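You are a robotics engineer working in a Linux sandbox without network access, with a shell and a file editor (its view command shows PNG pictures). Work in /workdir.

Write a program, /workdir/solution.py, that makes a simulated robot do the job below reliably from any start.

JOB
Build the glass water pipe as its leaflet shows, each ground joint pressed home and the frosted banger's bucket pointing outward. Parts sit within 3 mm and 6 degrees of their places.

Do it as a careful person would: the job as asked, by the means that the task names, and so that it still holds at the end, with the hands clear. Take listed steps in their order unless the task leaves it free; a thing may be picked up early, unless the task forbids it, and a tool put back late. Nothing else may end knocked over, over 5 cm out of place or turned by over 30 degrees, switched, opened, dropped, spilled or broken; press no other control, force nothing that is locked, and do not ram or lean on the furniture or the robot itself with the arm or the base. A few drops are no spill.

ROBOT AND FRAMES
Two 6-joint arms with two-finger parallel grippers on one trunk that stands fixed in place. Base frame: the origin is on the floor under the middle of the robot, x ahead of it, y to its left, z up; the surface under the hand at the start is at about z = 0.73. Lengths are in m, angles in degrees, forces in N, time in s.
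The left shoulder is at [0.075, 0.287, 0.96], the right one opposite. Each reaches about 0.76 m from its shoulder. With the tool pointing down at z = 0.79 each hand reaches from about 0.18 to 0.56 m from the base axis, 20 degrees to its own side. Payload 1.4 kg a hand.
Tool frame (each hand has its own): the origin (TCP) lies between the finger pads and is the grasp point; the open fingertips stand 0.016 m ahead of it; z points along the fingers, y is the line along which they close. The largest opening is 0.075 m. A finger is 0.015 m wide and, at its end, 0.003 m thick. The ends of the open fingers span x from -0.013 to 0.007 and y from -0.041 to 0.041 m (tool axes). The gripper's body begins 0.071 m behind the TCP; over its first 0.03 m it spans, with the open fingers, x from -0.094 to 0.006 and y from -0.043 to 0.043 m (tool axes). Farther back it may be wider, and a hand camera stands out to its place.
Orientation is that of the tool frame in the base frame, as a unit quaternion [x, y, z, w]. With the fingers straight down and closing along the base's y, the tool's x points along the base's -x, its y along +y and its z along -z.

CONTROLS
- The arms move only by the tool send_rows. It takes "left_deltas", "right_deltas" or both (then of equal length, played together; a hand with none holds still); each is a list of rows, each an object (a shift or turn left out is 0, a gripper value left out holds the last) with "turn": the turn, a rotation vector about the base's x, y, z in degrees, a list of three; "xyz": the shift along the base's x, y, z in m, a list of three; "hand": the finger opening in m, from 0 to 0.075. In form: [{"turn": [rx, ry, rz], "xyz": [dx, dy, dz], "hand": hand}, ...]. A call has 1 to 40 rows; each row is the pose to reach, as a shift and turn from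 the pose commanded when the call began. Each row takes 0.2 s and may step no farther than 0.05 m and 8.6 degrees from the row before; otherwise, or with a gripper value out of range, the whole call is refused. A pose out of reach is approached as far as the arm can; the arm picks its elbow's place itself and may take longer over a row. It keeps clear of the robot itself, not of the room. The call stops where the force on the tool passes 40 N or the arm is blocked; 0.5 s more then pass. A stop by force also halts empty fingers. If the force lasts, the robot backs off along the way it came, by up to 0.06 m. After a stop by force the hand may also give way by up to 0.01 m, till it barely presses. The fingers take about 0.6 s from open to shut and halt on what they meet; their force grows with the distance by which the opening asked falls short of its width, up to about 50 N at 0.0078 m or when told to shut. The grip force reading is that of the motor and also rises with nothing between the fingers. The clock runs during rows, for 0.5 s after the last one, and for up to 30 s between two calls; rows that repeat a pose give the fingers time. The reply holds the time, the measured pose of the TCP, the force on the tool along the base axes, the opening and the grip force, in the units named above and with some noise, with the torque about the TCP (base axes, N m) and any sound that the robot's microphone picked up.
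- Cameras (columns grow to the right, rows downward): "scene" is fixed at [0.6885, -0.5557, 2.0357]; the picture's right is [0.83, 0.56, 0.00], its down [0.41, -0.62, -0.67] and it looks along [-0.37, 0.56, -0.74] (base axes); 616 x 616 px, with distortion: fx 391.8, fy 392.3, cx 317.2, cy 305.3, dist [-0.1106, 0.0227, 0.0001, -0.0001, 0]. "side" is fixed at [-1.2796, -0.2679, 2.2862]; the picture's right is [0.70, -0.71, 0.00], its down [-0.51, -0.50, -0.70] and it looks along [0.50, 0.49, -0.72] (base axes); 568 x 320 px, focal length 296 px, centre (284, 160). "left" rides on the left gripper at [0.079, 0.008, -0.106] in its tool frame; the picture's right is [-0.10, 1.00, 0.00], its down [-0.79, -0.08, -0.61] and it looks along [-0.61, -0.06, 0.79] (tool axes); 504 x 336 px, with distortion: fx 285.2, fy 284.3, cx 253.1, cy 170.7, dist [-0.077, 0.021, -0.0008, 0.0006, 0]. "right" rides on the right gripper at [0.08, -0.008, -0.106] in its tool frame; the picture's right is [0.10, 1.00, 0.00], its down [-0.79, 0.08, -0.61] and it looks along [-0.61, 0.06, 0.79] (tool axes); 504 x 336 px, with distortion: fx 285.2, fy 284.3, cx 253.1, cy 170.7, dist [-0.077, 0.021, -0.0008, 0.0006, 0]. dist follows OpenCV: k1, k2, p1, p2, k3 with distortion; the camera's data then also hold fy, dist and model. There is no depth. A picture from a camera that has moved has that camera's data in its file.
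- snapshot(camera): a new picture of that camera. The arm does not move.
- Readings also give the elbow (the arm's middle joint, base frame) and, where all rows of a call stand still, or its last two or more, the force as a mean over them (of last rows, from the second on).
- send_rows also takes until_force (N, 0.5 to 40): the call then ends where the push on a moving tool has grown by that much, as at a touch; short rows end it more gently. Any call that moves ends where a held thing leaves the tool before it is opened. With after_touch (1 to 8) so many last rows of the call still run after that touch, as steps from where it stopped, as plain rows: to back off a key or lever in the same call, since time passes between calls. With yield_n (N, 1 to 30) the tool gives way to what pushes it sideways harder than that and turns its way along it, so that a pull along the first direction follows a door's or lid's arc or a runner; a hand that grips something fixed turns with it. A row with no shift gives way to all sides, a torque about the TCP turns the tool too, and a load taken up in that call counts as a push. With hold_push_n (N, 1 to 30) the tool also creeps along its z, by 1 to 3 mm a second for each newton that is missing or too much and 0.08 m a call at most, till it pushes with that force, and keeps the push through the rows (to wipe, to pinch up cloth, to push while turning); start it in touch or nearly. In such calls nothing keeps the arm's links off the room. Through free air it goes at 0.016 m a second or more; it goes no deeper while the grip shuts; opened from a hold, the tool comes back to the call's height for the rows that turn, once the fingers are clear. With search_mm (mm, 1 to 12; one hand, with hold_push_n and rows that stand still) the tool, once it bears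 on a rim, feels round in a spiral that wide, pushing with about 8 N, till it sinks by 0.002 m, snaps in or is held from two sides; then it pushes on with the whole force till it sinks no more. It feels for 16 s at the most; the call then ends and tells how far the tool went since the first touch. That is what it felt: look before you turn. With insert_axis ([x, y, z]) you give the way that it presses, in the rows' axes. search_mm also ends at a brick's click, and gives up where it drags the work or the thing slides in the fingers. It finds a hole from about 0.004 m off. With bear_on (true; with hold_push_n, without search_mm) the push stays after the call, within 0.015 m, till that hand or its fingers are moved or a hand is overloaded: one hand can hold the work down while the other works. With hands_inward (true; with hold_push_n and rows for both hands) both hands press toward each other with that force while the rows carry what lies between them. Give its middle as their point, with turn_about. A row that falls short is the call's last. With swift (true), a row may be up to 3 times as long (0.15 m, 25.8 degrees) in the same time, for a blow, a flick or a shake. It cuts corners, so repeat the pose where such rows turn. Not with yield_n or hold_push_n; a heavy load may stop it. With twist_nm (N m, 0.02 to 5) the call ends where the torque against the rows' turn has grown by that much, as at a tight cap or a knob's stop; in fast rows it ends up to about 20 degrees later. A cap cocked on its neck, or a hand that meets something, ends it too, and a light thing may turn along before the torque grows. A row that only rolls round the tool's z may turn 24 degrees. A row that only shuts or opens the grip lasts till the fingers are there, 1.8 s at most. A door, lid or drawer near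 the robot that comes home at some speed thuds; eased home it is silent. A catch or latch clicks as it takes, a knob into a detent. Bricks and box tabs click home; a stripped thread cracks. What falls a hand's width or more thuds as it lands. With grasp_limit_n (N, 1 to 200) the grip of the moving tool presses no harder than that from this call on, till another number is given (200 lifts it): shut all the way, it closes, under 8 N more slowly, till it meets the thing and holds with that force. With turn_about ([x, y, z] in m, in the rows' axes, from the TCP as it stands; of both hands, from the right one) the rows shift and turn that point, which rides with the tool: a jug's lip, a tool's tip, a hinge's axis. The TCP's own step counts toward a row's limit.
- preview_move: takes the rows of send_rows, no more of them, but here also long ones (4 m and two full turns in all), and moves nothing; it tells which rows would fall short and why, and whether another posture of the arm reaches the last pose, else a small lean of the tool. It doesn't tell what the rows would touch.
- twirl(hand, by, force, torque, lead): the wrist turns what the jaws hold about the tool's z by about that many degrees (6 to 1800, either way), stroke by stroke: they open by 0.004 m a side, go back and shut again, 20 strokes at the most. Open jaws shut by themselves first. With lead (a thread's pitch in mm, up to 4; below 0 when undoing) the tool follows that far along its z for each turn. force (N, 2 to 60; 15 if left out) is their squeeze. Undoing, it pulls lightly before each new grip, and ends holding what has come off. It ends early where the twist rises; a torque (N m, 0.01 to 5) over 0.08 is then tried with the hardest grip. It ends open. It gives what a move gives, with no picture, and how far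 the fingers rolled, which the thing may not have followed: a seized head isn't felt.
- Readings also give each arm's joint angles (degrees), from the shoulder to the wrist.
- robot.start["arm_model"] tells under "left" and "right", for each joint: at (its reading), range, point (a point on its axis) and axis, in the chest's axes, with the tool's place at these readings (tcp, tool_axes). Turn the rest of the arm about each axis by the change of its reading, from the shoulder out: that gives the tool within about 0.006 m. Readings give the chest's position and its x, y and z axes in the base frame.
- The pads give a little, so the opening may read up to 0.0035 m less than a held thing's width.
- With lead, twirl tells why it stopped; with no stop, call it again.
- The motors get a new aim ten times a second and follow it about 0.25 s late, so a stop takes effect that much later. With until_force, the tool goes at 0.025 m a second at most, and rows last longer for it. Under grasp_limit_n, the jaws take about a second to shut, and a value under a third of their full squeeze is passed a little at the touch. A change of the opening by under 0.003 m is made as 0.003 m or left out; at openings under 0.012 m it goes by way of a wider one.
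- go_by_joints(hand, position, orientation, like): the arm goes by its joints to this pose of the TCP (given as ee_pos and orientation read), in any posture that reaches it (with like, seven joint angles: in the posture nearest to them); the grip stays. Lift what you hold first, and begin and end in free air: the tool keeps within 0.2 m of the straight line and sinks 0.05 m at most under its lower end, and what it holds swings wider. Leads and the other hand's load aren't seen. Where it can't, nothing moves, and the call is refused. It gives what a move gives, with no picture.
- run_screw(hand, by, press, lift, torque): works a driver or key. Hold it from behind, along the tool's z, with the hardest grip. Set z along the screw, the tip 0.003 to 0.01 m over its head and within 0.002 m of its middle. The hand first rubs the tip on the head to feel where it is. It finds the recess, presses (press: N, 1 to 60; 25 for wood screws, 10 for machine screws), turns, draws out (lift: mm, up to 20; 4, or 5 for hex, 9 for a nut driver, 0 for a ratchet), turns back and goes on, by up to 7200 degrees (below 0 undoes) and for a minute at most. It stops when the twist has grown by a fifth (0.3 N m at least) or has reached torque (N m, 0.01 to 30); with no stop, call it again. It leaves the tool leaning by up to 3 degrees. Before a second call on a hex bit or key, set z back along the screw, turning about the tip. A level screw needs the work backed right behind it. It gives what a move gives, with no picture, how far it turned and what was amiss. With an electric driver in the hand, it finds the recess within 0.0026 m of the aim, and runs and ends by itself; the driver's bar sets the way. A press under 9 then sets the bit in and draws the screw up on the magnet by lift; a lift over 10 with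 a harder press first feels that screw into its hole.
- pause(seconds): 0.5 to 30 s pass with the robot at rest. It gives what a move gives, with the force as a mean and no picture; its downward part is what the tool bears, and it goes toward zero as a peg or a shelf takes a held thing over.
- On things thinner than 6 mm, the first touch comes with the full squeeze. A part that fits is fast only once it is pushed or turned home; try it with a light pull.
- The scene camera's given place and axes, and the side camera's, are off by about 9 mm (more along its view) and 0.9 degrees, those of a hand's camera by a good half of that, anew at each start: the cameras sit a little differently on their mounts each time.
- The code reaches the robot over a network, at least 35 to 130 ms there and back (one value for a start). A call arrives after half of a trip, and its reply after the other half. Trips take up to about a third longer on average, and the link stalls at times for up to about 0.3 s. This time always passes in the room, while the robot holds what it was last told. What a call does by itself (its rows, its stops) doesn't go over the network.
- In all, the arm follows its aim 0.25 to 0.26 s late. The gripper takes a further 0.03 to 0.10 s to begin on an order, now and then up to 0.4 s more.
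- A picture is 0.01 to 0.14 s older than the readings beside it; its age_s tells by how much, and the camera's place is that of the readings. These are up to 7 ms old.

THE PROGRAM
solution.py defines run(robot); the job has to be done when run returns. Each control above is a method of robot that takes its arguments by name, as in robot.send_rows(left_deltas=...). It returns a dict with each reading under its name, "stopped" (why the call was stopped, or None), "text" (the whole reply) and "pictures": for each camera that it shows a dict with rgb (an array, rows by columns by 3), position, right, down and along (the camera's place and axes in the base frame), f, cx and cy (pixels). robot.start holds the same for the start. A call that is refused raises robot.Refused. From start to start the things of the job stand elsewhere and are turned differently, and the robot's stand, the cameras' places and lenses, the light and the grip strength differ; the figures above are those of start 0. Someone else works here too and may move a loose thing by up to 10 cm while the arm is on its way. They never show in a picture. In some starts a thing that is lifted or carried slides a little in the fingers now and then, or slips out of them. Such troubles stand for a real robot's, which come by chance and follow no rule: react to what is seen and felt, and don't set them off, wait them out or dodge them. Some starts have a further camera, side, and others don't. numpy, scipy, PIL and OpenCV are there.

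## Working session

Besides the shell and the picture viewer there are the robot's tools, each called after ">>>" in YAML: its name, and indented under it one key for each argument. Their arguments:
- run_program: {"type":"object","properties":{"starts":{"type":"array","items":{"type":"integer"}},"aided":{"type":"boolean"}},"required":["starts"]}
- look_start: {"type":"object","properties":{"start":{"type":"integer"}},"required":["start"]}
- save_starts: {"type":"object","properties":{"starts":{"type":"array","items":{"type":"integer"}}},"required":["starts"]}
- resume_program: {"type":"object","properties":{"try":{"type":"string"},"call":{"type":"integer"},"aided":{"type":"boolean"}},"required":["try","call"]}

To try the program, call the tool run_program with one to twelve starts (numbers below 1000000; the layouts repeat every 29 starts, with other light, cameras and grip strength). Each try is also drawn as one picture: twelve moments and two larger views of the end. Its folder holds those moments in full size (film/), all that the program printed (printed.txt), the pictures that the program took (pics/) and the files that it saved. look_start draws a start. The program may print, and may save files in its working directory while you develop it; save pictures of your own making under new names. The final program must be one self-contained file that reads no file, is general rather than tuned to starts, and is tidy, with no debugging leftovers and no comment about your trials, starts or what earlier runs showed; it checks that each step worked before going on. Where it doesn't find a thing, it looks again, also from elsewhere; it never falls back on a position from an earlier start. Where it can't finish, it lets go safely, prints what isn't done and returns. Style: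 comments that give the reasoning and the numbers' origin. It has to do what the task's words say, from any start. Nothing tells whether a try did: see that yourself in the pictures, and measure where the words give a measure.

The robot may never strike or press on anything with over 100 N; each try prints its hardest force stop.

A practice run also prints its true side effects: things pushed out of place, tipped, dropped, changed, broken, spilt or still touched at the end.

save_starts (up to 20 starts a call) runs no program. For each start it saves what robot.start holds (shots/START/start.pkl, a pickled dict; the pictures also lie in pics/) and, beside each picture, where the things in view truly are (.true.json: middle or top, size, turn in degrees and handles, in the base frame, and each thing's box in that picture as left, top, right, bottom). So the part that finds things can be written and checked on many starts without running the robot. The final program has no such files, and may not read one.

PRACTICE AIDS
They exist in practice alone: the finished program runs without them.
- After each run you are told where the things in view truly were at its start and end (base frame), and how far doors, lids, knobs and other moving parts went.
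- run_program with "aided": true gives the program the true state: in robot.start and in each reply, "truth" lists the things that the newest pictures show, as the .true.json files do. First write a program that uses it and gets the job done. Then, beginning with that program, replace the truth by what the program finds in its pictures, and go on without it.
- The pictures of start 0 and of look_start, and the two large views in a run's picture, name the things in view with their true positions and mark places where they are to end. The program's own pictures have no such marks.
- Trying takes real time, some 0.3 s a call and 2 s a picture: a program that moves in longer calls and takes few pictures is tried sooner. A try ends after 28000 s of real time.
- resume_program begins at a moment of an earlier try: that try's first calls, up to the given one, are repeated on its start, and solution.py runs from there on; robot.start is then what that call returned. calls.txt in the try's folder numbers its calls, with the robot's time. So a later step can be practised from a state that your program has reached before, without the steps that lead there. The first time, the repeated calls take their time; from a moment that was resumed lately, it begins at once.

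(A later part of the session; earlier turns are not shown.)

>>> run_program:
  starts: [29,33,35,36,40,41,42,43,44,48,50,51]
  aided: true

```text
start 29: the program ran to its end; ended at 179 s after 102 calls; force stops 0; side effects: none; picture: runs/015_start29/film.png
truly, at the start (base frame, m): honeycomb diffuser middle [0.343, 0.215, 0.757], turned -92.0 degrees; honeycomb diffuser middle [0.358, -0.321, 0.757], turned -103.0 degrees; banger liner middle [0.389, -0.189, 0.752], turned -103.0 degrees; bubble cap middle [0.374, -0.255, 0.771], turned -103.0 degrees; bowl lid middle [0.345, 0.283, 0.764], turned -92.0 degrees; long downstem middle [0.467, 0.212, 0.774], turned -92.0 degrees; reclaim catcher middle [0.499, -0.147, 0.745], turned -15.0 degrees; blue chamber middle [0.479, -0.349, 0.778], turned -103.0 degrees; small ash catcher middle [0.469, 0.28, 0.777], turned -92.0 degrees; frosted banger middle [0.444, -0.226, 0.765], turned -103.0 degrees; short downstem middle [0.405, 0.213, 0.766], turned -92.0 degrees; green chamber middle [0.471, 0.348, 0.778], turned -92.0 degrees; round bowl middle [0.407, 0.281, 0.762], turned -92.0 degrees; straight mouthpiece middle [0.494, -0.282, 0.787], turned -103.0 degrees; first bamboo rack middle [0.407, 0.281, 0.744], turned -92.0 degrees; second bamboo rack middle [0.434, -0.269, 0.744], turned -103.0 degrees
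truly, at the end (base frame, m): honeycomb diffuser middle [0.343, 0.215, 0.757], turned -92.0 degrees; honeycomb diffuser middle [0.358, -0.321, 0.757], turned -103.0 degrees; banger liner middle [0.389, -0.189, 0.752], turned -103.0 degrees; bubble cap middle [0.374, -0.255, 0.771], turned -103.0 degrees; bowl lid middle [0.345, 0.283, 0.764], turned -92.0 degrees; long downstem middle [0.467, 0.212, 0.774], turned -92.0 degrees; reclaim catcher middle [0.499, -0.147, 0.745], turned -15.0 degrees; blue chamber middle [0.479, -0.349, 0.778], turned -103.0 degrees; small ash catcher middle [0.469, 0.28, 0.777], turned -92.0 degrees; frosted banger middle [0.444, -0.226, 0.765], turned -103.0 degrees; short downstem middle [0.405, 0.213, 0.766], turned -92.0 degrees; green chamber middle [0.471, 0.348, 0.778], turned -92.0 degrees; round bowl middle [0.407, 0.281, 0.762], turned -92.0 degrees; straight mouthpiece middle [0.494, -0.282, 0.787], turned -103.0 degrees; first bamboo rack middle [0.407, 0.281, 0.744], turned -92.0 degrees; second bamboo rack middle [0.434, -0.269, 0.744], turned -103.0 degrees
no leaflet
loose reclaim catcher [0.499, -0.147, 0.745] 90 -15.0 [0.73, 0.76]
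layout [([0.448, 0.02], 0), ([0.407, 0.281], -2), ([0.434, -0.269], -13), ([0.698, 0.02], 0)]
done 179.0

start 33: the program ran to its end; ended at 189 s after 102 calls; force stops 0; side effects: none; picture: runs/015_start33/film.png
truly, at the start (base frame, m): honeycomb diffuser middle [0.408, 0.209, 0.757], turned -88.0 degrees; honeycomb diffuser middle [0.418, -0.293, 0.757], turned -102.0 degrees; banger liner middle [0.447, -0.16, 0.752], turned -102.0 degrees; bubble cap middle [0.433, -0.226, 0.771], turned -102.0 degrees; bowl lid middle [0.405, 0.277, 0.764], turned -88.0 degrees; long downstem middle [0.532, 0.214, 0.774], turned -88.0 degrees; reclaim catcher middle [0.568, -0.187, 0.771], turned -102.0 degrees; blue chamber middle [0.539, -0.319, 0.778], turned -102.0 degrees; small ash catcher middle [0.529, 0.282, 0.777], turned -88.0 degrees; frosted banger middle [0.503, -0.197, 0.765], turned -102.0 degrees; short downstem middle [0.491, 0.435, 0.741], turned 162.0 degrees; green chamber middle [0.527, 0.35, 0.778], turned -88.0 degrees; round bowl middle [0.467, 0.279, 0.762], turned -88.0 degrees; straight mouthpiece middle [0.554, -0.253, 0.787], turned -102.0 degrees; first bamboo rack middle [0.467, 0.279, 0.744], turned -88.0 degrees; second bamboo rack middle [0.493, -0.24, 0.744], turned -102.0 degrees
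truly, at the end (base frame, m): honeycomb diffuser middle [0.408, 0.209, 0.757], turned -88.0 degrees; honeycomb diffuser middle [0.418, -0.293, 0.757], turned -102.0 degrees; banger liner middle [0.447, -0.16, 0.752], turned -102.0 degrees; bubble cap middle [0.433, -0.226, 0.771], turned -102.0 degrees; bowl lid middle [0.405, 0.277, 0.764], turned -88.0 degrees; long downstem middle [0.532, 0.214, 0.774], turned -88.0 degrees; reclaim catcher middle [0.568, -0.187, 0.771], turned -102.0 degrees; blue chamber middle [0.539, -0.319, 0.778], turned -102.0 degrees; small ash catcher middle [0.529, 0.282, 0.777], turned -88.0 degrees; frosted banger middle [0.503, -0.197, 0.765], turned -102.0 degrees; short downstem middle [0.491, 0.435, 0.741], turned 162.0 degrees; green chamber middle [0.527, 0.35, 0.778], turned -88.0 degrees; round bowl middle [0.467, 0.279, 0.762], turned -88.0 degrees; straight mouthpiece middle [0.554, -0.253, 0.787], turned -102.0 degrees; first bamboo rack middle [0.467, 0.279, 0.744], turned -88.0 degrees; second bamboo rack middle [0.493, -0.24, 0.744], turned -102.0 degrees
no leaflet
loose short downstem [0.491, 0.435, 0.741] 82 162.0 [0.724, 0.757]
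layout [([0.498, 0.02], 0), ([0.467, 0.279], 2), ([0.493, -0.24], -12), ([0.748, 0.02], 0)]
done 189.1

start 35: the program ran to its end; ended at 190 s after 105 calls; force stops 0; side effects: none; picture: runs/015_start35/film.png
truly, at the start (base frame, m): honeycomb diffuser middle [0.286, 0.221, 0.757], turned -92.0 degrees; honeycomb diffuser middle [0.317, -0.288, 0.757], turned -91.0 degrees; banger liner middle [0.32, -0.152, 0.752], turned -91.0 degrees; bubble cap middle [0.319, -0.22, 0.771], turned -91.0 degrees; bowl lid middle [0.289, 0.289, 0.764], turned -92.0 degrees; long downstem middle [0.41, 0.217, 0.774], turned -92.0 degrees; reclaim catcher middle [0.444, -0.154, 0.771], turned -91.0 degrees; blue chamber middle [0.441, -0.29, 0.778], turned -91.0 degrees; small ash catcher middle [0.353, 0.458, 0.748], turned -128.0 degrees; frosted banger middle [0.382, -0.178, 0.765], turned -91.0 degrees; short downstem middle [0.348, 0.219, 0.766], turned -92.0 degrees; green chamber middle [0.415, 0.353, 0.778], turned -92.0 degrees; round bowl middle [0.351, 0.287, 0.762], turned -92.0 degrees; straight mouthpiece middle [0.443, -0.222, 0.787], turned -91.0 degrees; pipe base middle [0.398, 0.02, 0.772], turned -90.0 degrees; first bamboo rack middle [0.35, 0.287, 0.744], turned -92.0 degrees
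truly, at the end (base frame, m): long downstem middle [0.41, 0.217, 0.774], turned -92.0 degrees; reclaim catcher middle [0.444, -0.154, 0.771], turned -91.0 degrees; blue chamber middle [0.441, -0.29, 0.778], turned -91.0 degrees; small ash catcher middle [0.353, 0.458, 0.748], turned -128.0 degrees; frosted banger middle [0.382, -0.178, 0.765], turned -91.0 degrees; short downstem middle [0.348, 0.219, 0.766], turned -92.0 degrees; green chamber middle [0.415, 0.353, 0.778], turned -92.0 degrees; round bowl middle [0.351, 0.287, 0.762], turned -92.0 degrees; straight mouthpiece middle [0.443, -0.222, 0.787], turned -91.0 degrees; first bamboo rack middle [0.35, 0.287, 0.744], turned -92.0 degrees; second bamboo rack middle [0.381, -0.221, 0.744], turned -91.0 degrees; pipe base middle [0.398, 0.02, 0.772], turned -90.0 degrees; teal t-shirt middle [0.601, -0.532, 0.774], its own corners (two of the hem, then the upper outer ends) [[0.593, -0.438, 0.733], [0.62, -0.542, 0.732], [0.472, -0.451, 0.742], [0.66, -0.463, 0.731]], the middle of its top edge [0.569, -0.642, 0.734], 12% lying open
loose small ash catcher [0.353, 0.458, 0.748] 90 -128.0 [0.723, 0.772]
layout [([0.398, 0.02], 0), ([0.35, 0.287], -2), ([0.381, -0.221], -1), ([0.697, 0.128], 1)]
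done 189.9

start 36: the program ran to its end; ended at 200 s after 105 calls; force stops 0; side effects: none; picture: runs/015_start36/film.png
truly, at the start (base frame, m): honeycomb diffuser middle [0.34, 0.21, 0.757], turned -92.0 degrees; honeycomb diffuser middle [0.405, -0.369, 0.757], turned -79.0 degrees; banger liner middle [0.38, -0.235, 0.752], turned -79.0 degrees; bubble cap middle [0.393, -0.302, 0.771], turned -79.0 degrees; bowl lid middle [0.343, 0.278, 0.764], turned -92.0 degrees; long downstem middle [0.383, 0.126, 0.74], turned 76.0 degrees; reclaim catcher middle [0.502, -0.213, 0.771], turned -79.0 degrees; blue chamber middle [0.527, -0.346, 0.778], turned -79.0 degrees; small ash catcher middle [0.467, 0.273, 0.777], turned -92.0 degrees; frosted banger middle [0.446, -0.248, 0.765], turned -79.0 degrees; short downstem middle [0.452, 0.119, 0.74], turned -10.0 degrees; green chamber middle [0.469, 0.341, 0.778], turned -92.0 degrees; round bowl middle [0.405, 0.276, 0.762], turned -92.0 degrees; straight mouthpiece middle [0.514, -0.279, 0.787], turned -79.0 degrees; second bamboo rack middle [0.454, -0.291, 0.744], turned -79.0 degrees; pipe base middle [0.448, -0.03, 0.772], turned -90.0 degrees
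truly, at the end (base frame, m): honeycomb diffuser middle [0.34, 0.21, 0.757], turned -92.0 degrees; honeycomb diffuser middle [0.405, -0.369, 0.757], turned -79.0 degrees; banger liner middle [0.38, -0.235, 0.752], turned -79.0 degrees; bubble cap middle [0.393, -0.302, 0.771], turned -79.0 degrees; bowl lid middle [0.343, 0.278, 0.764], turned -92.0 degrees; long downstem middle [0.383, 0.126, 0.74], turned 76.0 degrees; reclaim catcher middle [0.502, -0.213, 0.771], turned -79.0 degrees; blue chamber middle [0.527, -0.346, 0.778], turned -79.0 degrees; small ash catcher middle [0.467, 0.273, 0.777], turned -92.0 degrees; frosted banger middle [0.446, -0.248, 0.765], turned -79.0 degrees; short downstem middle [0.452, 0.119, 0.74], turned -10.0 degrees; green chamber middle [0.469, 0.341, 0.778], turned -92.0 degrees; round bowl middle [0.405, 0.276, 0.762], turned -92.0 degrees; straight mouthpiece middle [0.514, -0.279, 0.787], turned -79.0 degrees; first bamboo rack middle [0.405, 0.276, 0.744], turned -92.0 degrees; second bamboo rack middle [0.454, -0.291, 0.744], turned -79.0 degrees
no leaflet
loose long downstem [0.383, 0.126, 0.74] 85 76.0 [0.72, 0.759]
loose short downstem [0.452, 0.119, 0.74] 82 -10.0 [0.72, 0.76]
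layout [([0.448, -0.03], 0), ([0.405, 0.276], -2), ([0.454, -0.291], 11), ([0.698, -0.03], 0)]
done 199.9

start 40: the program ran to its end; ended at 212 s after 107 calls; force stops 0; side effects: none; picture: runs/015_start40/film.png
truly, at the start (base frame, m): honeycomb diffuser middle [0.313, 0.193, 0.757], turned -87.0 degrees; honeycomb diffuser middle [0.342, -0.309, 0.757], turned -88.0 degrees; banger liner middle [0.337, -0.173, 0.752], turned -88.0 degrees; bubble cap middle [0.339, -0.241, 0.771], turned -88.0 degrees; bowl lid middle [0.309, 0.26, 0.764], turned -87.0 degrees; long downstem middle [0.294, 0.367, 0.77], turned 159.0 degrees; reclaim catcher middle [0.461, -0.168, 0.771], turned -88.0 degrees; blue chamber middle [0.466, -0.304, 0.778], turned -88.0 degrees; small ash catcher middle [0.433, 0.267, 0.777], turned -87.0 degrees; frosted banger middle [0.4, -0.195, 0.765], turned -88.0 degrees; short downstem middle [0.377, 0.44, 0.741], turned 14.0 degrees; green chamber middle [0.429, 0.335, 0.778], turned -87.0 degrees; round bowl middle [0.371, 0.264, 0.762], turned -87.0 degrees; straight mouthpiece middle [0.463, -0.236, 0.787], turned -88.0 degrees; second bamboo rack middle [0.401, -0.238, 0.744], turned -88.0 degrees; pipe base middle [0.398, 0.02, 0.772], turned -90.0 degrees
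truly, at the end (base frame, m): honeycomb diffuser middle [0.313, 0.193, 0.757], turned -87.0 degrees; honeycomb diffuser middle [0.342, -0.309, 0.757], turned -88.0 degrees; banger liner middle [0.337, -0.173, 0.752], turned -88.0 degrees; bubble cap middle [0.339, -0.241, 0.771], turned -88.0 degrees; bowl lid middle [0.309, 0.26, 0.764], turned -87.0 degrees; long downstem middle [0.294, 0.367, 0.77], turned 159.0 degrees; reclaim catcher middle [0.461, -0.168, 0.771], turned -88.0 degrees; blue chamber middle [0.466, -0.304, 0.778], turned -88.0 degrees; small ash catcher middle [0.433, 0.267, 0.777], turned -87.0 degrees; frosted banger middle [0.4, -0.195, 0.765], turned -88.0 degrees; short downstem middle [0.377, 0.44, 0.741], turned 14.0 degrees; green chamber middle [0.429, 0.335, 0.778], turned -87.0 degrees; round bowl middle [0.371, 0.264, 0.762], turned -87.0 degrees; straight mouthpiece middle [0.463, -0.236, 0.787], turned -88.0 degrees; first bamboo rack middle [0.371, 0.264, 0.744], turned -87.0 degrees; second bamboo rack middle [0.401, -0.238, 0.744], turned -88.0 degrees
no leaflet
loose long downstem [0.294, 0.367, 0.77] 0 159.0 [0.73, 0.811]
loose short downstem [0.377, 0.44, 0.741] 82 14.0 [0.724, 0.757]
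layout [([0.398, 0.02], 0), ([0.371, 0.264], 3), ([0.401, -0.238], 2), ([0.648, 0.02], 0)]
done 212.3

start 41: the program ran to its end; ended at 202 s after 107 calls; force stops 0; side effects: none; picture: runs/015_start41/film.png
truly, at the start (base frame, m): honeycomb diffuser middle [0.351, 0.208, 0.757], turned -89.0 degrees; honeycomb diffuser middle [0.39, -0.372, 0.757], turned -91.0 degrees; banger liner middle [0.392, -0.236, 0.752], turned -91.0 degrees; bubble cap middle [0.391, -0.304, 0.771], turned -91.0 degrees; bowl lid middle [0.349, 0.276, 0.764], turned -89.0 degrees; long downstem middle [0.475, 0.211, 0.774], turned -89.0 degrees; reclaim catcher middle [0.516, -0.237, 0.771], turned -91.0 degrees; blue chamber middle [0.514, -0.373, 0.778], turned -91.0 degrees; small ash catcher middle [0.473, 0.279, 0.777], turned -89.0 degrees; frosted banger middle [0.454, -0.261, 0.765], turned -91.0 degrees; short downstem middle [0.435, 0.131, 0.741], turned 156.0 degrees; green chamber middle [0.472, 0.347, 0.778], turned -89.0 degrees; round bowl middle [0.411, 0.277, 0.762], turned -89.0 degrees; straight mouthpiece middle [0.515, -0.305, 0.787], turned -91.0 degrees; first bamboo rack middle [0.411, 0.277, 0.744], turned -89.0 degrees; second bamboo rack middle [0.453, -0.305, 0.744], turned -91.0 degrees
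truly, at the end (base frame, m): honeycomb diffuser middle [0.351, 0.208, 0.757], turned -89.0 degrees; honeycomb diffuser middle [0.39, -0.372, 0.757], turned -91.0 degrees; banger liner middle [0.392, -0.236, 0.752], turned -91.0 degrees; bubble cap middle [0.391, -0.304, 0.771], turned -91.0 degrees; bowl lid middle [0.349, 0.276, 0.764], turned -89.0 degrees; long downstem middle [0.475, 0.211, 0.774], turned -89.0 degrees; reclaim catcher middle [0.516, -0.237, 0.771], turned -91.0 degrees; blue chamber middle [0.514, -0.373, 0.778], turned -91.0 degrees; small ash catcher middle [0.473, 0.279, 0.777], turned -89.0 degrees; frosted banger middle [0.454, -0.261, 0.765], turned -91.0 degrees; short downstem middle [0.435, 0.131, 0.741], turned 156.0 degrees; green chamber middle [0.472, 0.347, 0.778], turned -89.0 degrees; round bowl middle [0.411, 0.277, 0.762], turned -89.0 degrees; straight mouthpiece middle [0.515, -0.305, 0.787], turned -91.0 degrees; first bamboo rack middle [0.411, 0.277, 0.744], turned -89.0 degrees; second bamboo rack middle [0.453, -0.305, 0.744], turned -91.0 degrees
no leaflet
loose short downstem [0.435, 0.131, 0.741] 82 156.0 [0.724, 0.757]
layout [([0.448, -0.03], 0), ([0.411, 0.277], 1), ([0.453, -0.305], -1), ([0.698, -0.03], 0)]
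done 201.9

start 42: the program ran to its end; ended at 188 s after 104 calls; force stops 0; side effects: none; picture: runs/015_start42/film.png
truly, at the start (base frame, m): honeycomb diffuser middle [0.382, 0.332, 0.757], turned -76.0 degrees; honeycomb diffuser middle [0.448, -0.242, 0.757], turned -81.0 degrees; banger liner middle [0.426, -0.108, 0.752], turned -81.0 degrees; bubble cap middle [0.437, -0.175, 0.771], turned -81.0 degrees; bowl lid middle [0.366, 0.398, 0.764], turned -76.0 degrees; long downstem middle [0.515, 0.321, 0.77], turned -93.0 degrees; reclaim catcher middle [0.548, -0.088, 0.771], turned -81.0 degrees; blue chamber middle [0.571, -0.222, 0.778], turned -81.0 degrees; small ash catcher middle [0.487, 0.427, 0.777], turned -76.0 degrees; frosted banger middle [0.491, -0.122, 0.765], turned -81.0 degrees; short downstem middle [0.443, 0.347, 0.766], turned -76.0 degrees; green chamber middle [0.47, 0.493, 0.778], turned -76.0 degrees; round bowl middle [0.426, 0.413, 0.762], turned -76.0 degrees; straight mouthpiece middle [0.56, -0.155, 0.787], turned -81.0 degrees; first bamboo rack middle [0.426, 0.413, 0.744], turned -76.0 degrees; pipe base middle [0.498, 0.12, 0.772], turned -90.0 degrees
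truly, at the end (base frame, m): honeycomb diffuser middle [0.448, -0.242, 0.757], turned -81.0 degrees; banger liner middle [0.426, -0.108, 0.752], turned -81.0 degrees; bubble cap middle [0.437, -0.175, 0.771], turned -81.0 degrees; bowl lid middle [0.366, 0.398, 0.764], turned -76.0 degrees; long downstem middle [0.515, 0.321, 0.77], turned -93.0 degrees; reclaim catcher middle [0.548, -0.088, 0.771], turned -81.0 degrees; blue chamber middle [0.571, -0.222, 0.778], turned -81.0 degrees; small ash catcher middle [0.487, 0.428, 0.777], turned -74.0 degrees; frosted banger middle [0.491, -0.122, 0.765], turned -81.0 degrees; short downstem middle [0.443, 0.346, 0.766], turned -77.0 degrees; green chamber middle [0.47, 0.493, 0.778], turned -76.0 degrees; round bowl middle [0.426, 0.413, 0.762], turned -76.0 degrees; straight mouthpiece middle [0.56, -0.155, 0.787], turned -81.0 degrees; first bamboo rack middle [0.426, 0.413, 0.744], turned -76.0 degrees; second bamboo rack middle [0.498, -0.165, 0.744], turned -81.0 degrees; pipe base middle [0.498, 0.12, 0.772], turned -90.0 degrees
no leaflet
loose long downstem [0.515, 0.321, 0.77] 0 -93.0 [0.73, 0.811]
layout [([0.498, 0.12], 0), ([0.426, 0.413], 14), ([0.498, -0.165], 9), ([0.748, 0.12], 0)]
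done 187.5

start 43: the program ran to its end; ended at 187 s after 104 calls; force stops 0; side effects: none; picture: runs/015_start43/film.png
truly, at the start (base frame, m): honeycomb diffuser middle [0.283, 0.155, 0.757], turned -79.0 degrees; honeycomb diffuser middle [0.32, -0.383, 0.757], turned -91.0 degrees; banger liner middle [0.323, -0.247, 0.752], turned -91.0 degrees; bubble cap middle [0.322, -0.315, 0.771], turned -91.0 degrees; bowl lid middle [0.27, 0.222, 0.764], turned -79.0 degrees; long downstem middle [0.405, 0.179, 0.774], turned -79.0 degrees; reclaim catcher middle [0.519, -0.207, 0.745], turned -60.0 degrees; blue chamber middle [0.444, -0.386, 0.778], turned -91.0 degrees; small ash catcher middle [0.392, 0.245, 0.777], turned -79.0 degrees; frosted banger middle [0.399, -0.219, 0.764], turned -96.0 degrees; short downstem middle [0.344, 0.167, 0.766], turned -79.0 degrees; green chamber middle [0.379, 0.312, 0.778], turned -79.0 degrees; round bowl middle [0.331, 0.234, 0.762], turned -79.0 degrees; straight mouthpiece middle [0.446, -0.318, 0.787], turned -91.0 degrees; second bamboo rack middle [0.384, -0.316, 0.744], turned -91.0 degrees; pipe base middle [0.398, -0.03, 0.772], turned -90.0 degrees
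truly, at the end (base frame, m): honeycomb diffuser middle [0.283, 0.155, 0.757], turned -79.0 degrees; banger liner middle [0.323, -0.247, 0.752], turned -91.0 degrees; bubble cap middle [0.322, -0.315, 0.771], turned -91.0 degrees; bowl lid middle [0.27, 0.222, 0.764], turned -79.0 degrees; long downstem middle [0.405, 0.179, 0.774], turned -79.0 degrees; reclaim catcher middle [0.562, -0.18, 0.744], turned 33.0 degrees; blue chamber middle [0.444, -0.386, 0.778], turned -91.0 degrees; small ash catcher middle [0.392, 0.245, 0.777], turned -79.0 degrees; frosted banger middle [0.399, -0.219, 0.764], turned -96.0 degrees; short downstem middle [0.344, 0.167, 0.766], turned -79.0 degrees; green chamber middle [0.379, 0.312, 0.778], turned -79.0 degrees; round bowl middle [0.331, 0.234, 0.762], turned -79.0 degrees; straight mouthpiece middle [0.446, -0.318, 0.787], turned -91.0 degrees; second bamboo rack middle [0.384, -0.316, 0.744], turned -91.0 degrees; first bamboo rack middle [0.331, 0.234, 0.744], turned -79.0 degrees; pipe base middle [0.398, -0.03, 0.772], turned -90.0 degrees
loose reclaim catcher [0.519, -0.207, 0.745] 90 -60.0 [0.73, 0.76]
loose frosted banger [0.399, -0.219, 0.764] 14 -96.0 [0.729, 0.799]
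layout [([0.398, -0.03], 0), ([0.331, 0.234], 11), ([0.384, -0.316], -1), ([0.676, 0.077], 13)]
done 187.3

start 44: the program ran to its end; ended at 195 s after 105 calls; force stops 0; side effects: none; picture: runs/015_start44/film.png
truly, at the start (base frame, m): honeycomb diffuser middle [0.443, 0.238, 0.757], turned -90.0 degrees; honeycomb diffuser middle [0.421, -0.267, 0.757], turned -98.0 degrees; banger liner middle [0.376, -0.079, 0.743], turned -143.0 degrees; bubble cap middle [0.431, -0.199, 0.771], turned -98.0 degrees; bowl lid middle [0.443, 0.306, 0.764], turned -90.0 degrees; long downstem middle [0.347, 0.23, 0.74], turned -159.0 degrees; reclaim catcher middle [0.366, -0.133, 0.745], turned 91.0 degrees; blue chamber middle [0.543, -0.285, 0.778], turned -98.0 degrees; small ash catcher middle [0.567, 0.306, 0.777], turned -90.0 degrees; frosted banger middle [0.498, -0.165, 0.765], turned -98.0 degrees; short downstem middle [0.505, 0.238, 0.766], turned -90.0 degrees; green chamber middle [0.567, 0.374, 0.778], turned -90.0 degrees; round bowl middle [0.505, 0.306, 0.762], turned -90.0 degrees; straight mouthpiece middle [0.553, -0.217, 0.787], turned -98.0 degrees; first bamboo rack middle [0.505, 0.306, 0.744], turned -90.0 degrees; second bamboo rack middle [0.492, -0.208, 0.744], turned -98.0 degrees
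truly, at the end (base frame, m): honeycomb diffuser middle [0.443, 0.238, 0.757], turned -90.0 degrees; honeycomb diffuser middle [0.421, -0.267, 0.757], turned -98.0 degrees; banger liner middle [0.376, -0.079, 0.743], turned -143.0 degrees; bubble cap middle [0.431, -0.199, 0.771], turned -98.0 degrees; bowl lid middle [0.443, 0.306, 0.764], turned -90.0 degrees; long downstem middle [0.347, 0.23, 0.74], turned -159.0 degrees; reclaim catcher middle [0.366, -0.133, 0.745], turned 91.0 degrees; blue chamber middle [0.543, -0.285, 0.778], turned -98.0 degrees; small ash catcher middle [0.567, 0.306, 0.777], turned -90.0 degrees; frosted banger middle [0.498, -0.165, 0.765], turned -98.0 degrees; short downstem middle [0.505, 0.238, 0.766], turned -90.0 degrees; green chamber middle [0.567, 0.374, 0.778], turned -90.0 degrees; round bowl middle [0.505, 0.306, 0.762], turned -90.0 degrees; straight mouthpiece middle [0.553, -0.217, 0.787], turned -98.0 degrees; first bamboo rack middle [0.505, 0.306, 0.744], turned -90.0 degrees; second bamboo rack middle [0.492, -0.208, 0.744], turned -98.0 degrees
no leaflet
loose long downstem [0.347, 0.23, 0.74] 85 -159.0 [0.72, 0.759]
loose reclaim catcher [0.366, -0.133, 0.745] 90 91.0 [0.73, 0.76]
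loose banger liner [0.376, -0.079, 0.743] 83 -143.0 [0.721, 0.765]
layout [([0.498, 0.07], 0), ([0.505, 0.306], 0), ([0.492, -0.208], -8), ([0.748, 0.07], 0)]
no route
done 195.2

start 48: the program ran to its end; ended at 195 s after 102 calls; force stops 0; side effects: none; picture: runs/015_start48/film.png
truly, at the start (base frame, m): honeycomb diffuser middle [0.285, 0.303, 0.757], turned -87.0 degrees; honeycomb diffuser middle [0.346, -0.279, 0.757], turned -88.0 degrees; banger liner middle [0.341, -0.143, 0.752], turned -88.0 degrees; bubble cap middle [0.344, -0.211, 0.771], turned -88.0 degrees; bowl lid middle [0.281, 0.371, 0.764], turned -87.0 degrees; long downstem middle [0.409, 0.311, 0.774], turned -87.0 degrees; reclaim catcher middle [0.281, -0.027, 0.745], turned 0.0 degrees; blue chamber middle [0.47, -0.275, 0.778], turned -88.0 degrees; small ash catcher middle [0.405, 0.379, 0.777], turned -87.0 degrees; frosted banger middle [0.404, -0.166, 0.765], turned -88.0 degrees; short downstem middle [0.347, 0.307, 0.766], turned -87.0 degrees; green chamber middle [0.401, 0.447, 0.778], turned -87.0 degrees; round bowl middle [0.343, 0.375, 0.762], turned -87.0 degrees; straight mouthpiece middle [0.468, -0.207, 0.787], turned -88.0 degrees; first bamboo rack middle [0.343, 0.375, 0.744], turned -87.0 degrees; pipe base middle [0.398, 0.07, 0.772], turned -90.0 degrees
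truly, at the end (base frame, m): honeycomb diffuser middle [0.285, 0.303, 0.757], turned -87.0 degrees; banger liner middle [0.341, -0.143, 0.752], turned -88.0 degrees; bubble cap middle [0.344, -0.211, 0.771], turned -88.0 degrees; long downstem middle [0.409, 0.311, 0.774], turned -87.0 degrees; reclaim catcher middle [0.281, -0.027, 0.745], turned 0.0 degrees; blue chamber middle [0.47, -0.275, 0.778], turned -88.0 degrees; small ash catcher middle [0.405, 0.379, 0.777], turned -87.0 degrees; frosted banger middle [0.404, -0.166, 0.765], turned -88.0 degrees; short downstem middle [0.347, 0.307, 0.766], turned -87.0 degrees; green chamber middle [0.401, 0.447, 0.778], turned -87.0 degrees; round bowl middle [0.343, 0.375, 0.762], turned -87.0 degrees; straight mouthpiece middle [0.468, -0.207, 0.787], turned -88.0 degrees; first bamboo rack middle [0.343, 0.375, 0.744], turned -87.0 degrees; second bamboo rack middle [0.406, -0.209, 0.744], turned -88.0 degrees; pipe base middle [0.398, 0.07, 0.772], turned -90.0 degrees; teal t-shirt middle [0.601, -0.481, 0.774], its own corners (two of the hem, then the upper outer ends) [[0.593, -0.388, 0.733], [0.62, -0.492, 0.732], [0.472, -0.401, 0.742], [0.66, -0.413, 0.731]], the middle of its top edge [0.569, -0.592, 0.734], 12% lying open
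loose reclaim catcher [0.281, -0.027, 0.745] 90 0.0 [0.73, 0.76]
layout [([0.398, 0.07], 0), ([0.343, 0.375], 3), ([0.406, -0.209], 2), ([0.675, -0.046], -13)]
done 194.5

start 50: the program ran to its end; ended at 205 s after 105 calls; force stops 0; side effects: none; picture: runs/015_start50/film.png
truly, at the start (base frame, m): honeycomb diffuser middle [0.407, 0.293, 0.757], turned -78.0 degrees; honeycomb diffuser middle [0.423, -0.257, 0.757], turned -91.0 degrees; banger liner middle [0.425, -0.122, 0.752], turned -91.0 degrees; bubble cap middle [0.424, -0.19, 0.771], turned -91.0 degrees; bowl lid middle [0.393, 0.359, 0.764], turned -78.0 degrees; long downstem middle [0.528, 0.319, 0.774], turned -78.0 degrees; reclaim catcher middle [0.549, -0.124, 0.771], turned -91.0 degrees; blue chamber middle [0.547, -0.26, 0.778], turned -91.0 degrees; small ash catcher middle [0.514, 0.385, 0.777], turned -78.0 degrees; frosted banger middle [0.487, -0.147, 0.765], turned -91.0 degrees; short downstem middle [0.597, 0.202, 0.741], turned -43.0 degrees; green chamber middle [0.5, 0.452, 0.778], turned -78.0 degrees; round bowl middle [0.453, 0.372, 0.762], turned -78.0 degrees; straight mouthpiece middle [0.548, -0.192, 0.787], turned -91.0 degrees; first bamboo rack middle [0.453, 0.372, 0.744], turned -78.0 degrees; second bamboo rack middle [0.486, -0.191, 0.744], turned -91.0 degrees
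truly, at the end (base frame, m): honeycomb diffuser middle [0.407, 0.293, 0.757], turned -78.0 degrees; honeycomb diffuser middle [0.423, -0.257, 0.757], turned -91.0 degrees; banger liner middle [0.425, -0.122, 0.752], turned -91.0 degrees; bubble cap middle [0.424, -0.19, 0.771], turned -91.0 degrees; bowl lid middle [0.393, 0.359, 0.764], turned -78.0 degrees; long downstem middle [0.528, 0.319, 0.774], turned -78.0 degrees; reclaim catcher middle [0.549, -0.124, 0.771], turned -91.0 degrees; blue chamber middle [0.547, -0.26, 0.778], turned -91.0 degrees; small ash catcher middle [0.514, 0.385, 0.777], turned -78.0 degrees; frosted banger middle [0.487, -0.147, 0.765], turned -91.0 degrees; short downstem middle [0.597, 0.202, 0.741], turned -43.0 degrees; green chamber middle [0.5, 0.452, 0.778], turned -78.0 degrees; round bowl middle [0.453, 0.372, 0.762], turned -78.0 degrees; straight mouthpiece middle [0.548, -0.192, 0.787], turned -91.0 degrees; first bamboo rack middle [0.453, 0.372, 0.744], turned -78.0 degrees; second bamboo rack middle [0.486, -0.191, 0.744], turned -91.0 degrees
no leaflet
loose short downstem [0.597, 0.202, 0.741] 82 -43.0 [0.724, 0.757]
layout [([0.498, 0.07], 0), ([0.453, 0.372], 12), ([0.486, -0.191], -1), ([0.748, 0.07], 0)]
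done 205.1

start 51: the program ran to its end; ended at 213 s after 105 calls; force stops 0; side effects: none; picture: runs/015_start51/film.png
truly, at the start (base frame, m): honeycomb diffuser middle [0.427, 0.229, 0.757], turned -87.0 degrees; honeycomb diffuser middle [0.458, -0.322, 0.757], turned -75.0 degrees; banger liner middle [0.421, -0.191, 0.752], turned -75.0 degrees; bubble cap middle [0.44, -0.257, 0.771], turned -75.0 degrees; bowl lid middle [0.423, 0.297, 0.764], turned -87.0 degrees; long downstem middle [0.413, 0.405, 0.77], turned 23.0 degrees; reclaim catcher middle [0.541, -0.158, 0.771], turned -75.0 degrees; blue chamber middle [0.577, -0.289, 0.778], turned -75.0 degrees; small ash catcher middle [0.547, 0.304, 0.777], turned -87.0 degrees; frosted banger middle [0.488, -0.199, 0.765], turned -75.0 degrees; short downstem middle [0.496, 0.166, 0.741], turned -164.0 degrees; green chamber middle [0.543, 0.372, 0.778], turned -87.0 degrees; round bowl middle [0.485, 0.301, 0.762], turned -87.0 degrees; straight mouthpiece middle [0.559, -0.224, 0.787], turned -75.0 degrees; first bamboo rack middle [0.485, 0.301, 0.744], turned -87.0 degrees; second bamboo rack middle [0.499, -0.24, 0.744], turned -75.0 degrees
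truly, at the end (base frame, m): honeycomb diffuser middle [0.427, 0.229, 0.757], turned -87.0 degrees; honeycomb diffuser middle [0.458, -0.322, 0.757], turned -75.0 degrees; banger liner middle [0.421, -0.191, 0.752], turned -75.0 degrees; bubble cap middle [0.44, -0.257, 0.771], turned -75.0 degrees; bowl lid middle [0.423, 0.297, 0.764], turned -87.0 degrees; long downstem middle [0.413, 0.405, 0.77], turned 23.0 degrees; reclaim catcher middle [0.541, -0.158, 0.771], turned -75.0 degrees; blue chamber middle [0.577, -0.289, 0.778], turned -75.0 degrees; small ash catcher middle [0.547, 0.304, 0.777], turned -87.0 degrees; frosted banger middle [0.488, -0.199, 0.765], turned -75.0 degrees; short downstem middle [0.496, 0.166, 0.741], turned -164.0 degrees; green chamber middle [0.543, 0.372, 0.778], turned -87.0 degrees; round bowl middle [0.485, 0.301, 0.762], turned -87.0 degrees; straight mouthpiece middle [0.559, -0.224, 0.787], turned -75.0 degrees; first bamboo rack middle [0.485, 0.301, 0.744], turned -87.0 degrees; second bamboo rack middle [0.499, -0.24, 0.744], turned -75.0 degrees
no leaflet
loose long downstem [0.413, 0.405, 0.77] 0 23.0 [0.73, 0.811]
loose short downstem [0.496, 0.166, 0.741] 82 -164.0 [0.724, 0.757]
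layout [([0.498, 0.02], 0), ([0.485, 0.301], 3), ([0.499, -0.24], 15), ([0.748, 0.02], 0)]
done 213.2
```

```bash
cd /workdir; mkdir -p data; cat > devload.py <<'E'
import pickle,sys,glob,os,subprocess,time
_src=''.join(open(f).read() for f in sorted(glob.glob('/workdir/src/[0-9]*.py')))
exec(compile(_src,'lib','exec'))
for _f in('classic.py','devtruth.py','devrec.py'): exec(compile(open('/workdir/'+_f).read(),_f,'exec'))
from mont import mont
def load(run):
    p=glob.glob('/workdir/runs/%03d_*/rec.pkl'%run)[0] if isinstance(run,int) else run if run.endswith('.pkl') else '/workdir/runs/%s/rec.pkl'%run
    return pickle.load(open(p,'rb'))
def pic(e):
    c,p=next(iter(e['pics'].items()));p=dict(p);p['rgb']=cv2.imdecode(np.frombuffer(p['rgb'],np.uint8),1);return c,p
def restore(w,st):
    for s,a in w.arms.items():
        d=st['arms'][s];a.errors=d['errors'].copy();a.opening=d['opening'];a.set_read(d['read'])
    nodes={n.name:n for n in w.nodes}
    for b in w.bodies.values(): b.parent=b.local=None
    for n,(p,l) in st['bodies'].items():
        if n in w.bodies: w.bodies[n].parent=None if p is None else nodes[p];w.bodies[n].local=l
def overlay(w,v,bodies=None,S=3,crop=None,spacing=3,flip=True):
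    im=cv2.resize(v.rgb[...,::-1],None,fx=S,fy=S,interpolation=cv2.INTER_CUBIC);sc=w.screens(v.arm)
    im=np.clip(im.astype('f')*200/np.percentile(im,90),0,255).astype('u1')
    for b in bodies or w.known_bodies():
        P,u,n,l=w.outline(v,b,sc,spacing)
        for x in (u+.5)*S-.5: cv2.circle(im,(int(x[0]*16),int(x[1]*16)),10,(0,255,255),-1,cv2.LINE_AA,4)
    if crop is not None:
        c,r=crop;c=np.clip((np.array(c)*S).astype(int),r*S,np.array(im.shape[1::-1])-r*S);im=im[c[1]-r*S:c[1]+r*S,c[0]-r*S:c[0]+r*S]
    return np.ascontiguousarray(im[::-1,::-1]) if flip else im
def shots(R): return [e for e in R['rec'] if e['call']=='snapshot']
def view_of(w,e,cls=None):
    c,p=pic(e);return (cls or ClassicView)(w.arms[1 if c=='left' else -1],p)
def grid_rays(v,step=1):
    y,x=np.mgrid[0:336:step,0:504:step];return v.rays(v.arm.camera,np.c_[x.ravel(),y.ravel()].astype(float)),x.shape
PALETTE=np.array([(0,0,0),(200,200,200),(40,140,200),(90,60,60),(255,255,120),(0,0,255),(255,60,0),(0,160,0),(160,200,0),(200,0,130),(0,120,255),(0,255,255),(180,100,255),(120,120,120),(200,255,255)]+[(255,255,255)]*241,'u1')
E
cat > solve1.py <<'E'
from devload import *
def solve(run,cls=None):
    R=load(run);E=shots(R);w=World();restore(w,R['end']);fix=[w.base,*w.racks.values()]
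    allt=[t for e in E for t in e['r']['truth']]
    loose=[b for b in w.known_bodies() if b.name in SLOTS and b.parent is None]
    for b in loose: b.local=None
    for b in fix:
        t=truth_of(b,allt);w.put(b,None,upright((*t['centre'][:2],TABLE_Z),(t['yaw']+90)*DEG),[.3*MM,.3*MM,0,0,0,.3*DEG])
    lt=truth_of(w.bodies['leaflet'],allt)
    if lt is None: w.bodies['leaflet'].local=None
    def at(e):
        for s,a in w.arms.items(): d=e['before']['arms'][s];a.opening=d['opening'];a.set_read(d['read'])
        v=view_of(w,e,cls);w.age(v.arm);return v
    parts=[b for b in w.known_bodies() if b.name in SLOTS and b.solids[0].look!=CLEAR]
    for e in E[::-1]:
        v=at(e);w.fit([(v,fix+[v.arm])],(14,8,4,3))
    C=w.covariance.copy();S=[n.save() for n in w.nodes];out=[]
    for e in E:
        w.covariance=C.copy();[n.restore(s,0*np.zeros(n.states.stop-n.states.start)) for n,s in zip(w.nodes,S)]
        for a in w.arms.values(): a.q_seen=None
        v=at(e);w.covariance[v.arm.states,v.arm.states]+=np.diag(np.r_[np.zeros(18),Arm.PLAY]**2)
        w.fit([(v,fix+[v.arm])],(14,8,4),commit=False) if 0 else None
        q,chi=w.fit([(v,fix+[v.arm]+parts)],(12,7,4,3))
        good=sum(q[k][0] for k in q if k[1] in fix);tot=sum(q[k][1] for k in q if k[1] in fix)
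        out.append(dict(pics=e['pics'],state=snapshot_state(w),good=good,tot=tot,chi=chi,truth=e['r']['truth'],loose=[b.name for b in loose],n=e['n']))
    pickle.dump(out,open('data/%s.pkl'%run,'wb'))
    print(run,len(out),'frac',np.round(np.percentile([o['good']/max(o['tot'],1) for o in out],[0,10,50]),2),'chi',np.round(np.percentile([o['chi'] for o in out],[50,90,100])),lt is not None,flush=True)
if __name__=='__main__':
    for r in sys.argv[1:]: solve(os.path.basename(r))
E
export OMP_NUM_THREADS=1 OPENBLAS_NUM_THREADS=1; time (ls -d runs/01[45]_* | xargs -P2 -n7 python3 solve1.py)
```

```text
014_start1 48 frac [0.   0.71 0.91] chi [1. 3. 4.] True
015_start41 49 frac [0.82 0.89 0.98] chi [1. 3. 5.] True
014_start5 46 frac [0.77 0.85 0.91] chi [ 1.  5. 10.] True
015_start42 46 frac [0.74 0.87 0.93] chi [2. 4. 6.] True
015_start29 44 frac [0.51 0.86 0.96] chi [ 2.  6. 11.] True
015_start43 47 frac [0.26 0.81 0.94] chi [ 2.  7. 13.] True
015_start33 49 frac [0.06 0.81 0.97] chi [ 3.  6. 11.] True
015_start44 49 frac [0.7  0.84 0.94] chi [ 1.  4. 12.] False
015_start48 45 frac [0.14 0.83 0.96] chi [ 2.  7. 11.] True
015_start35 48 frac [0.   0.85 0.95] chi [1. 3. 6.] True
015_start50 48 frac [0.44 0.87 0.96] chi [ 3.  8. 16.] True
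015_start36 45 frac [0.26 0.78 0.96] chi [ 1.  6. 14.] True
015_start40 47 frac [0.   0.24 0.93] chi [ 2.  8. 15.] True
015_start51 47 frac [0.02 0.44 0.94] chi [ 2. 11. 19.] True
real	1m1.385s
user	1m57.579s
sys	0m1.028s
```

```bash
cd /workdir; sed -i "s/    if lt is None: w.bodies\['leaflet'\].local=None/    w.bodies['leaflet'].local=None if lt is None else upright((*lt['centre'][:2],TABLE_Z),(lt['yaw']+90)*DEG)/" solve1.py; export OMP_NUM_THREADS=1 OPENBLAS_NUM_THREADS=1; ls -d runs/01[45]_* | xargs -P2 -n7 python3 solve1.py >/dev/null; cat > /tmp/b.py <<'E'
from devload import *
w=World();ims=[]
for r,ks in(('015_start35',(3,8,20)),('015_start43',(2,12,30))):
    D=load('data/%s.pkl'%r)
    for k in ks:
        e=D[k];restore(w,e['state']);v=view_of(w,e);ims.append(overlay(w,v,S=2))
mont(ims,2)
E
python3 /tmp/b.py
```

```text
(no output)
```

View /tmp/a.png

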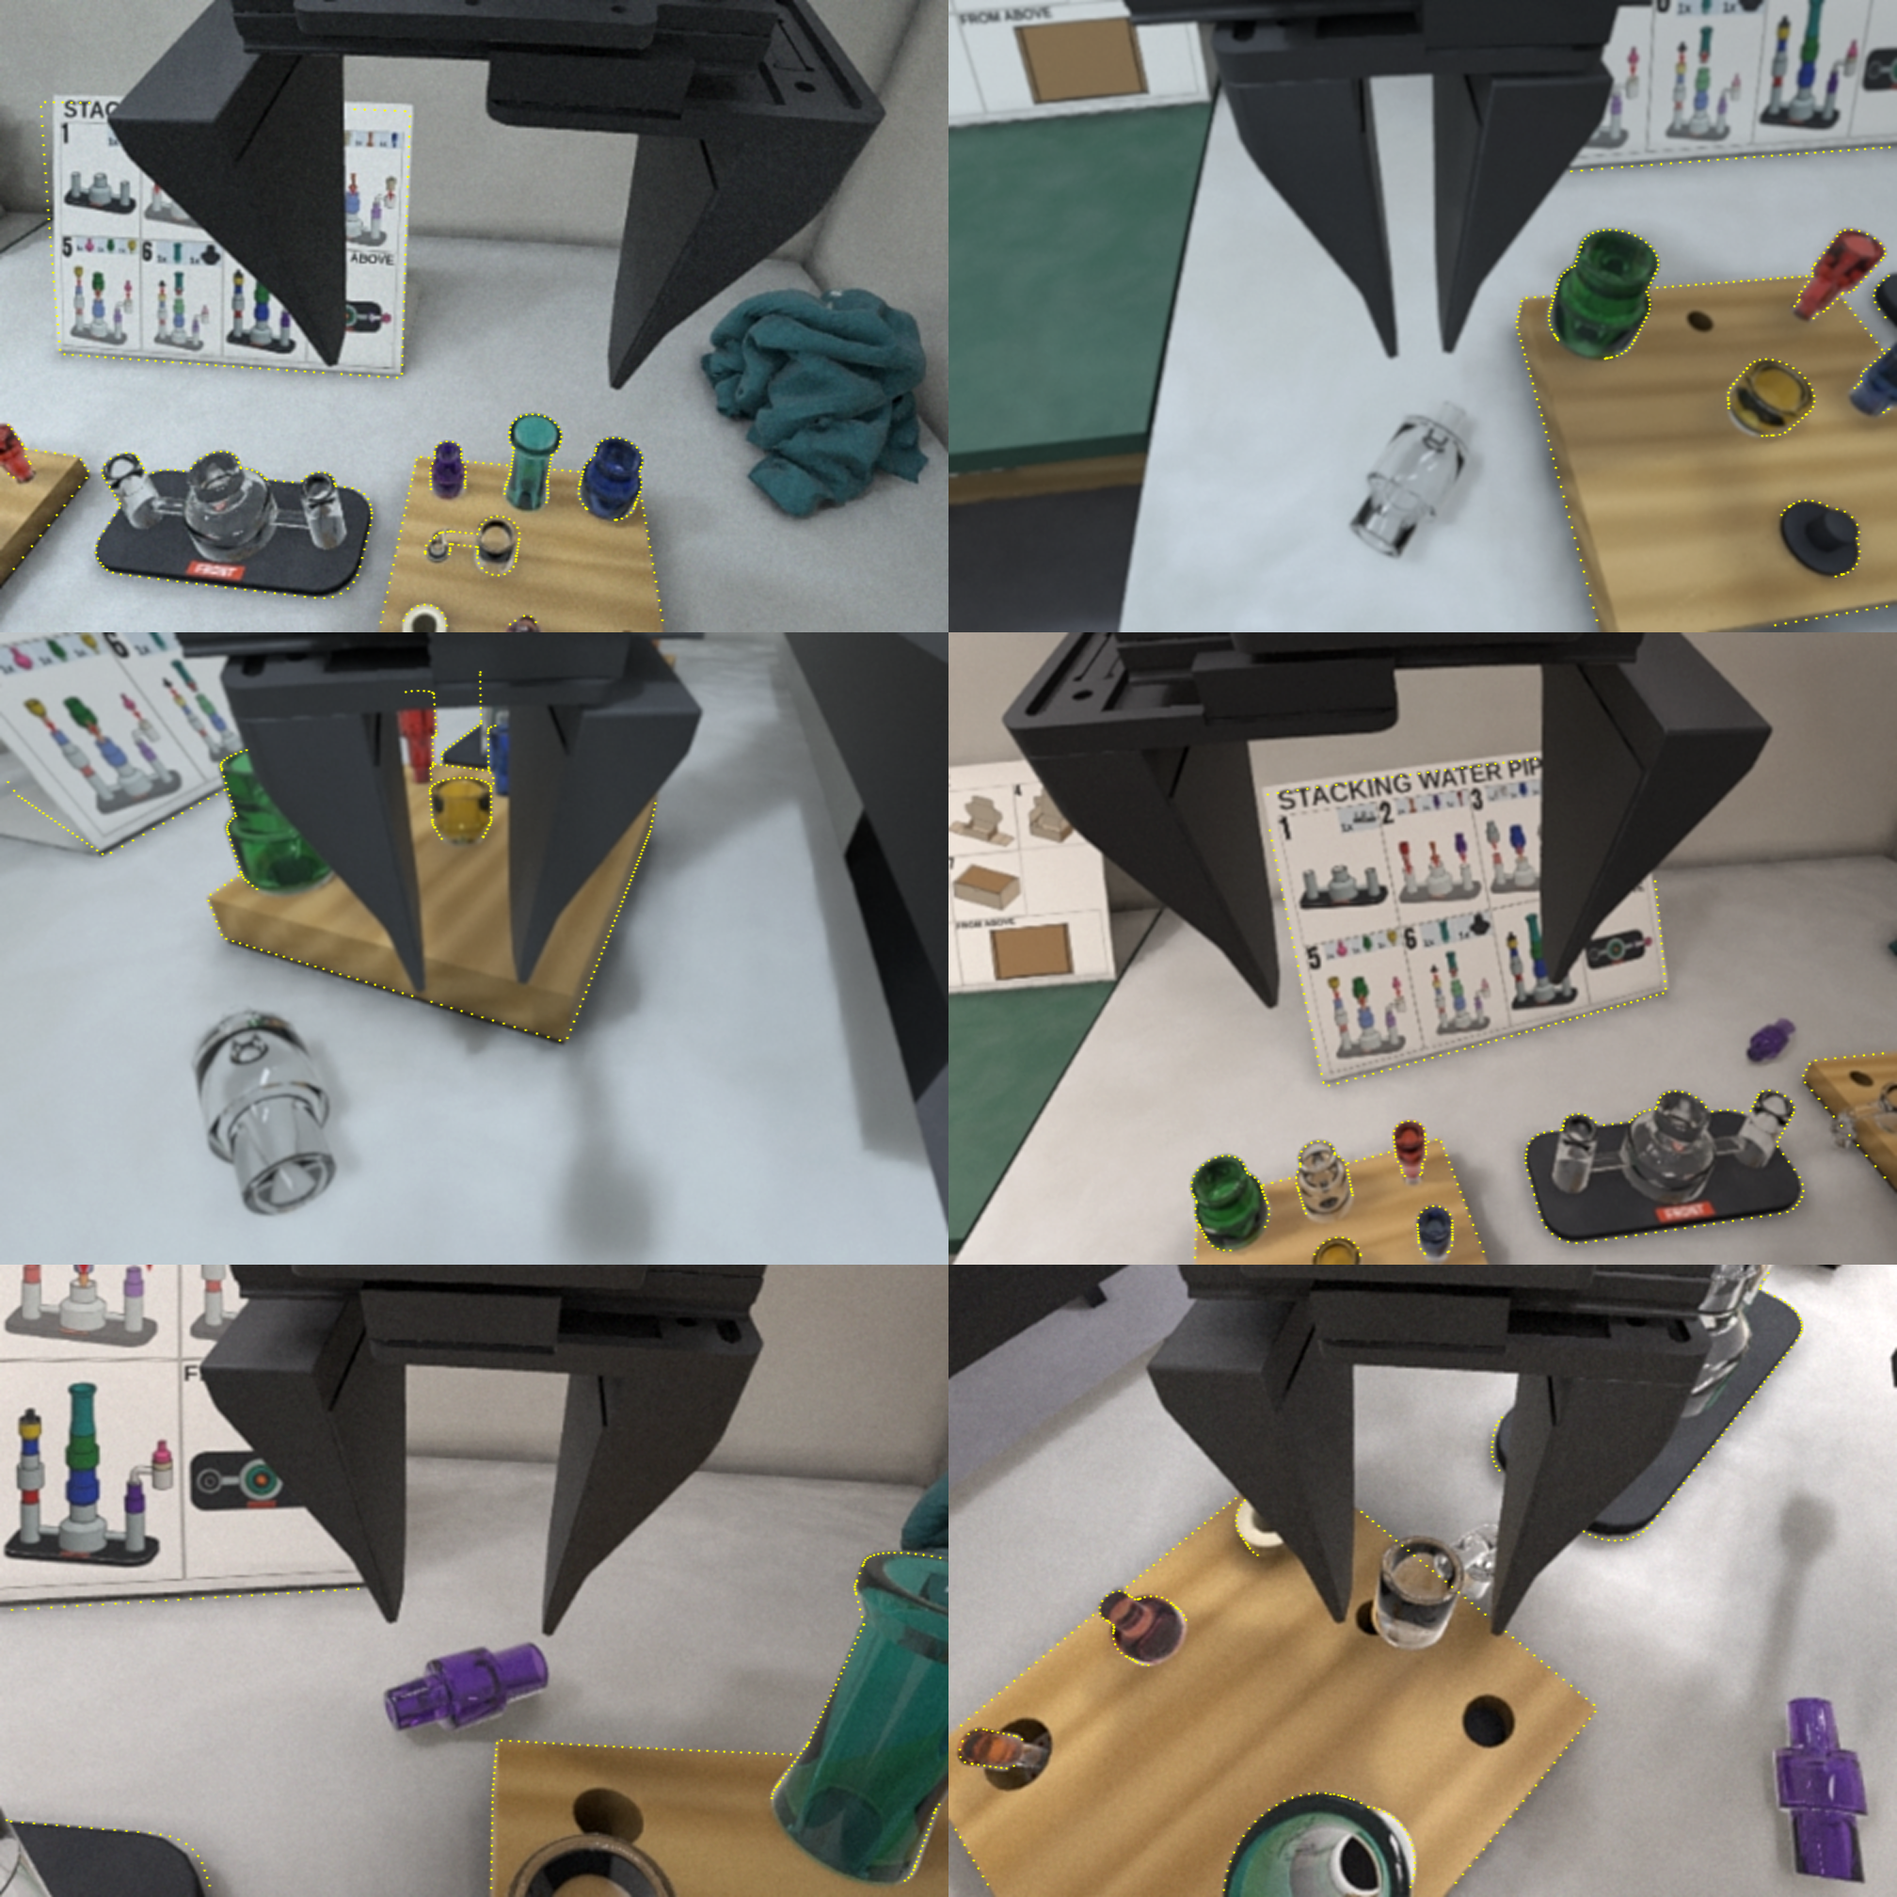

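```bash
cd /workdir; sed -i 's/box(OTHER, (-94, 7), (-43, 43), (-92, -71))/box(OTHER, (-94, 8), (-43, 43), (-92, -65))/' src/50_world.py; sed -i 's/(30, 210, 265)/(38, 210, 265)/' src/40_kit.py; cat > shapecheck.py <<'E'
from devload import *
# per part: unwrapped mean picture is not possible for glass, so show crops of the closest clean views with the outline
w=World();best={}
for f in sorted(glob.glob('data/01[45]_*.pkl')):
    D=load(f)
    for k,e in enumerate(D):
        if e['good']<60 or e['good']<.9*e['tot']: continue
        restore(w,e['state']);a=w.arms[1 if 'left' in e['pics'] else -1];cam=a.camera
        for b in w.known_bodies():
            l=carry(inverse(cam),b.centre)
            if l[2]>.08 and abs(l[0]/l[2])<.6 and -.4<l[1]/l[2]<-.05:
                best.setdefault(b.name,[]).append((length(l)+.15*abs(unit(b.centre-cam[:3,3])[2]),f,k))
ims=[]
for n in sys.argv[1:]:
    for _,f,k in sorted(best[n])[:4]:
        e=load(f)[k];restore(w,e['state']);v=view_of(w,e);b=w.bodies[n];u=v.project(v.arm.camera,b.centre);r=int(min(160,np.ptp(b.skin,axis=0).max()*.6*285/length(b.centre-v.arm.camera[:3,3])+8))
        ims.append(cv2.resize(overlay(w,v,[b],S=4,crop=(u,r),spacing=5),(480,480),interpolation=cv2.INTER_AREA))
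mont(ims,4)
E
python3 shapecheck.py base "frosted banger" "small ash catcher" "bubble cap"
```

```text
(no output)
```

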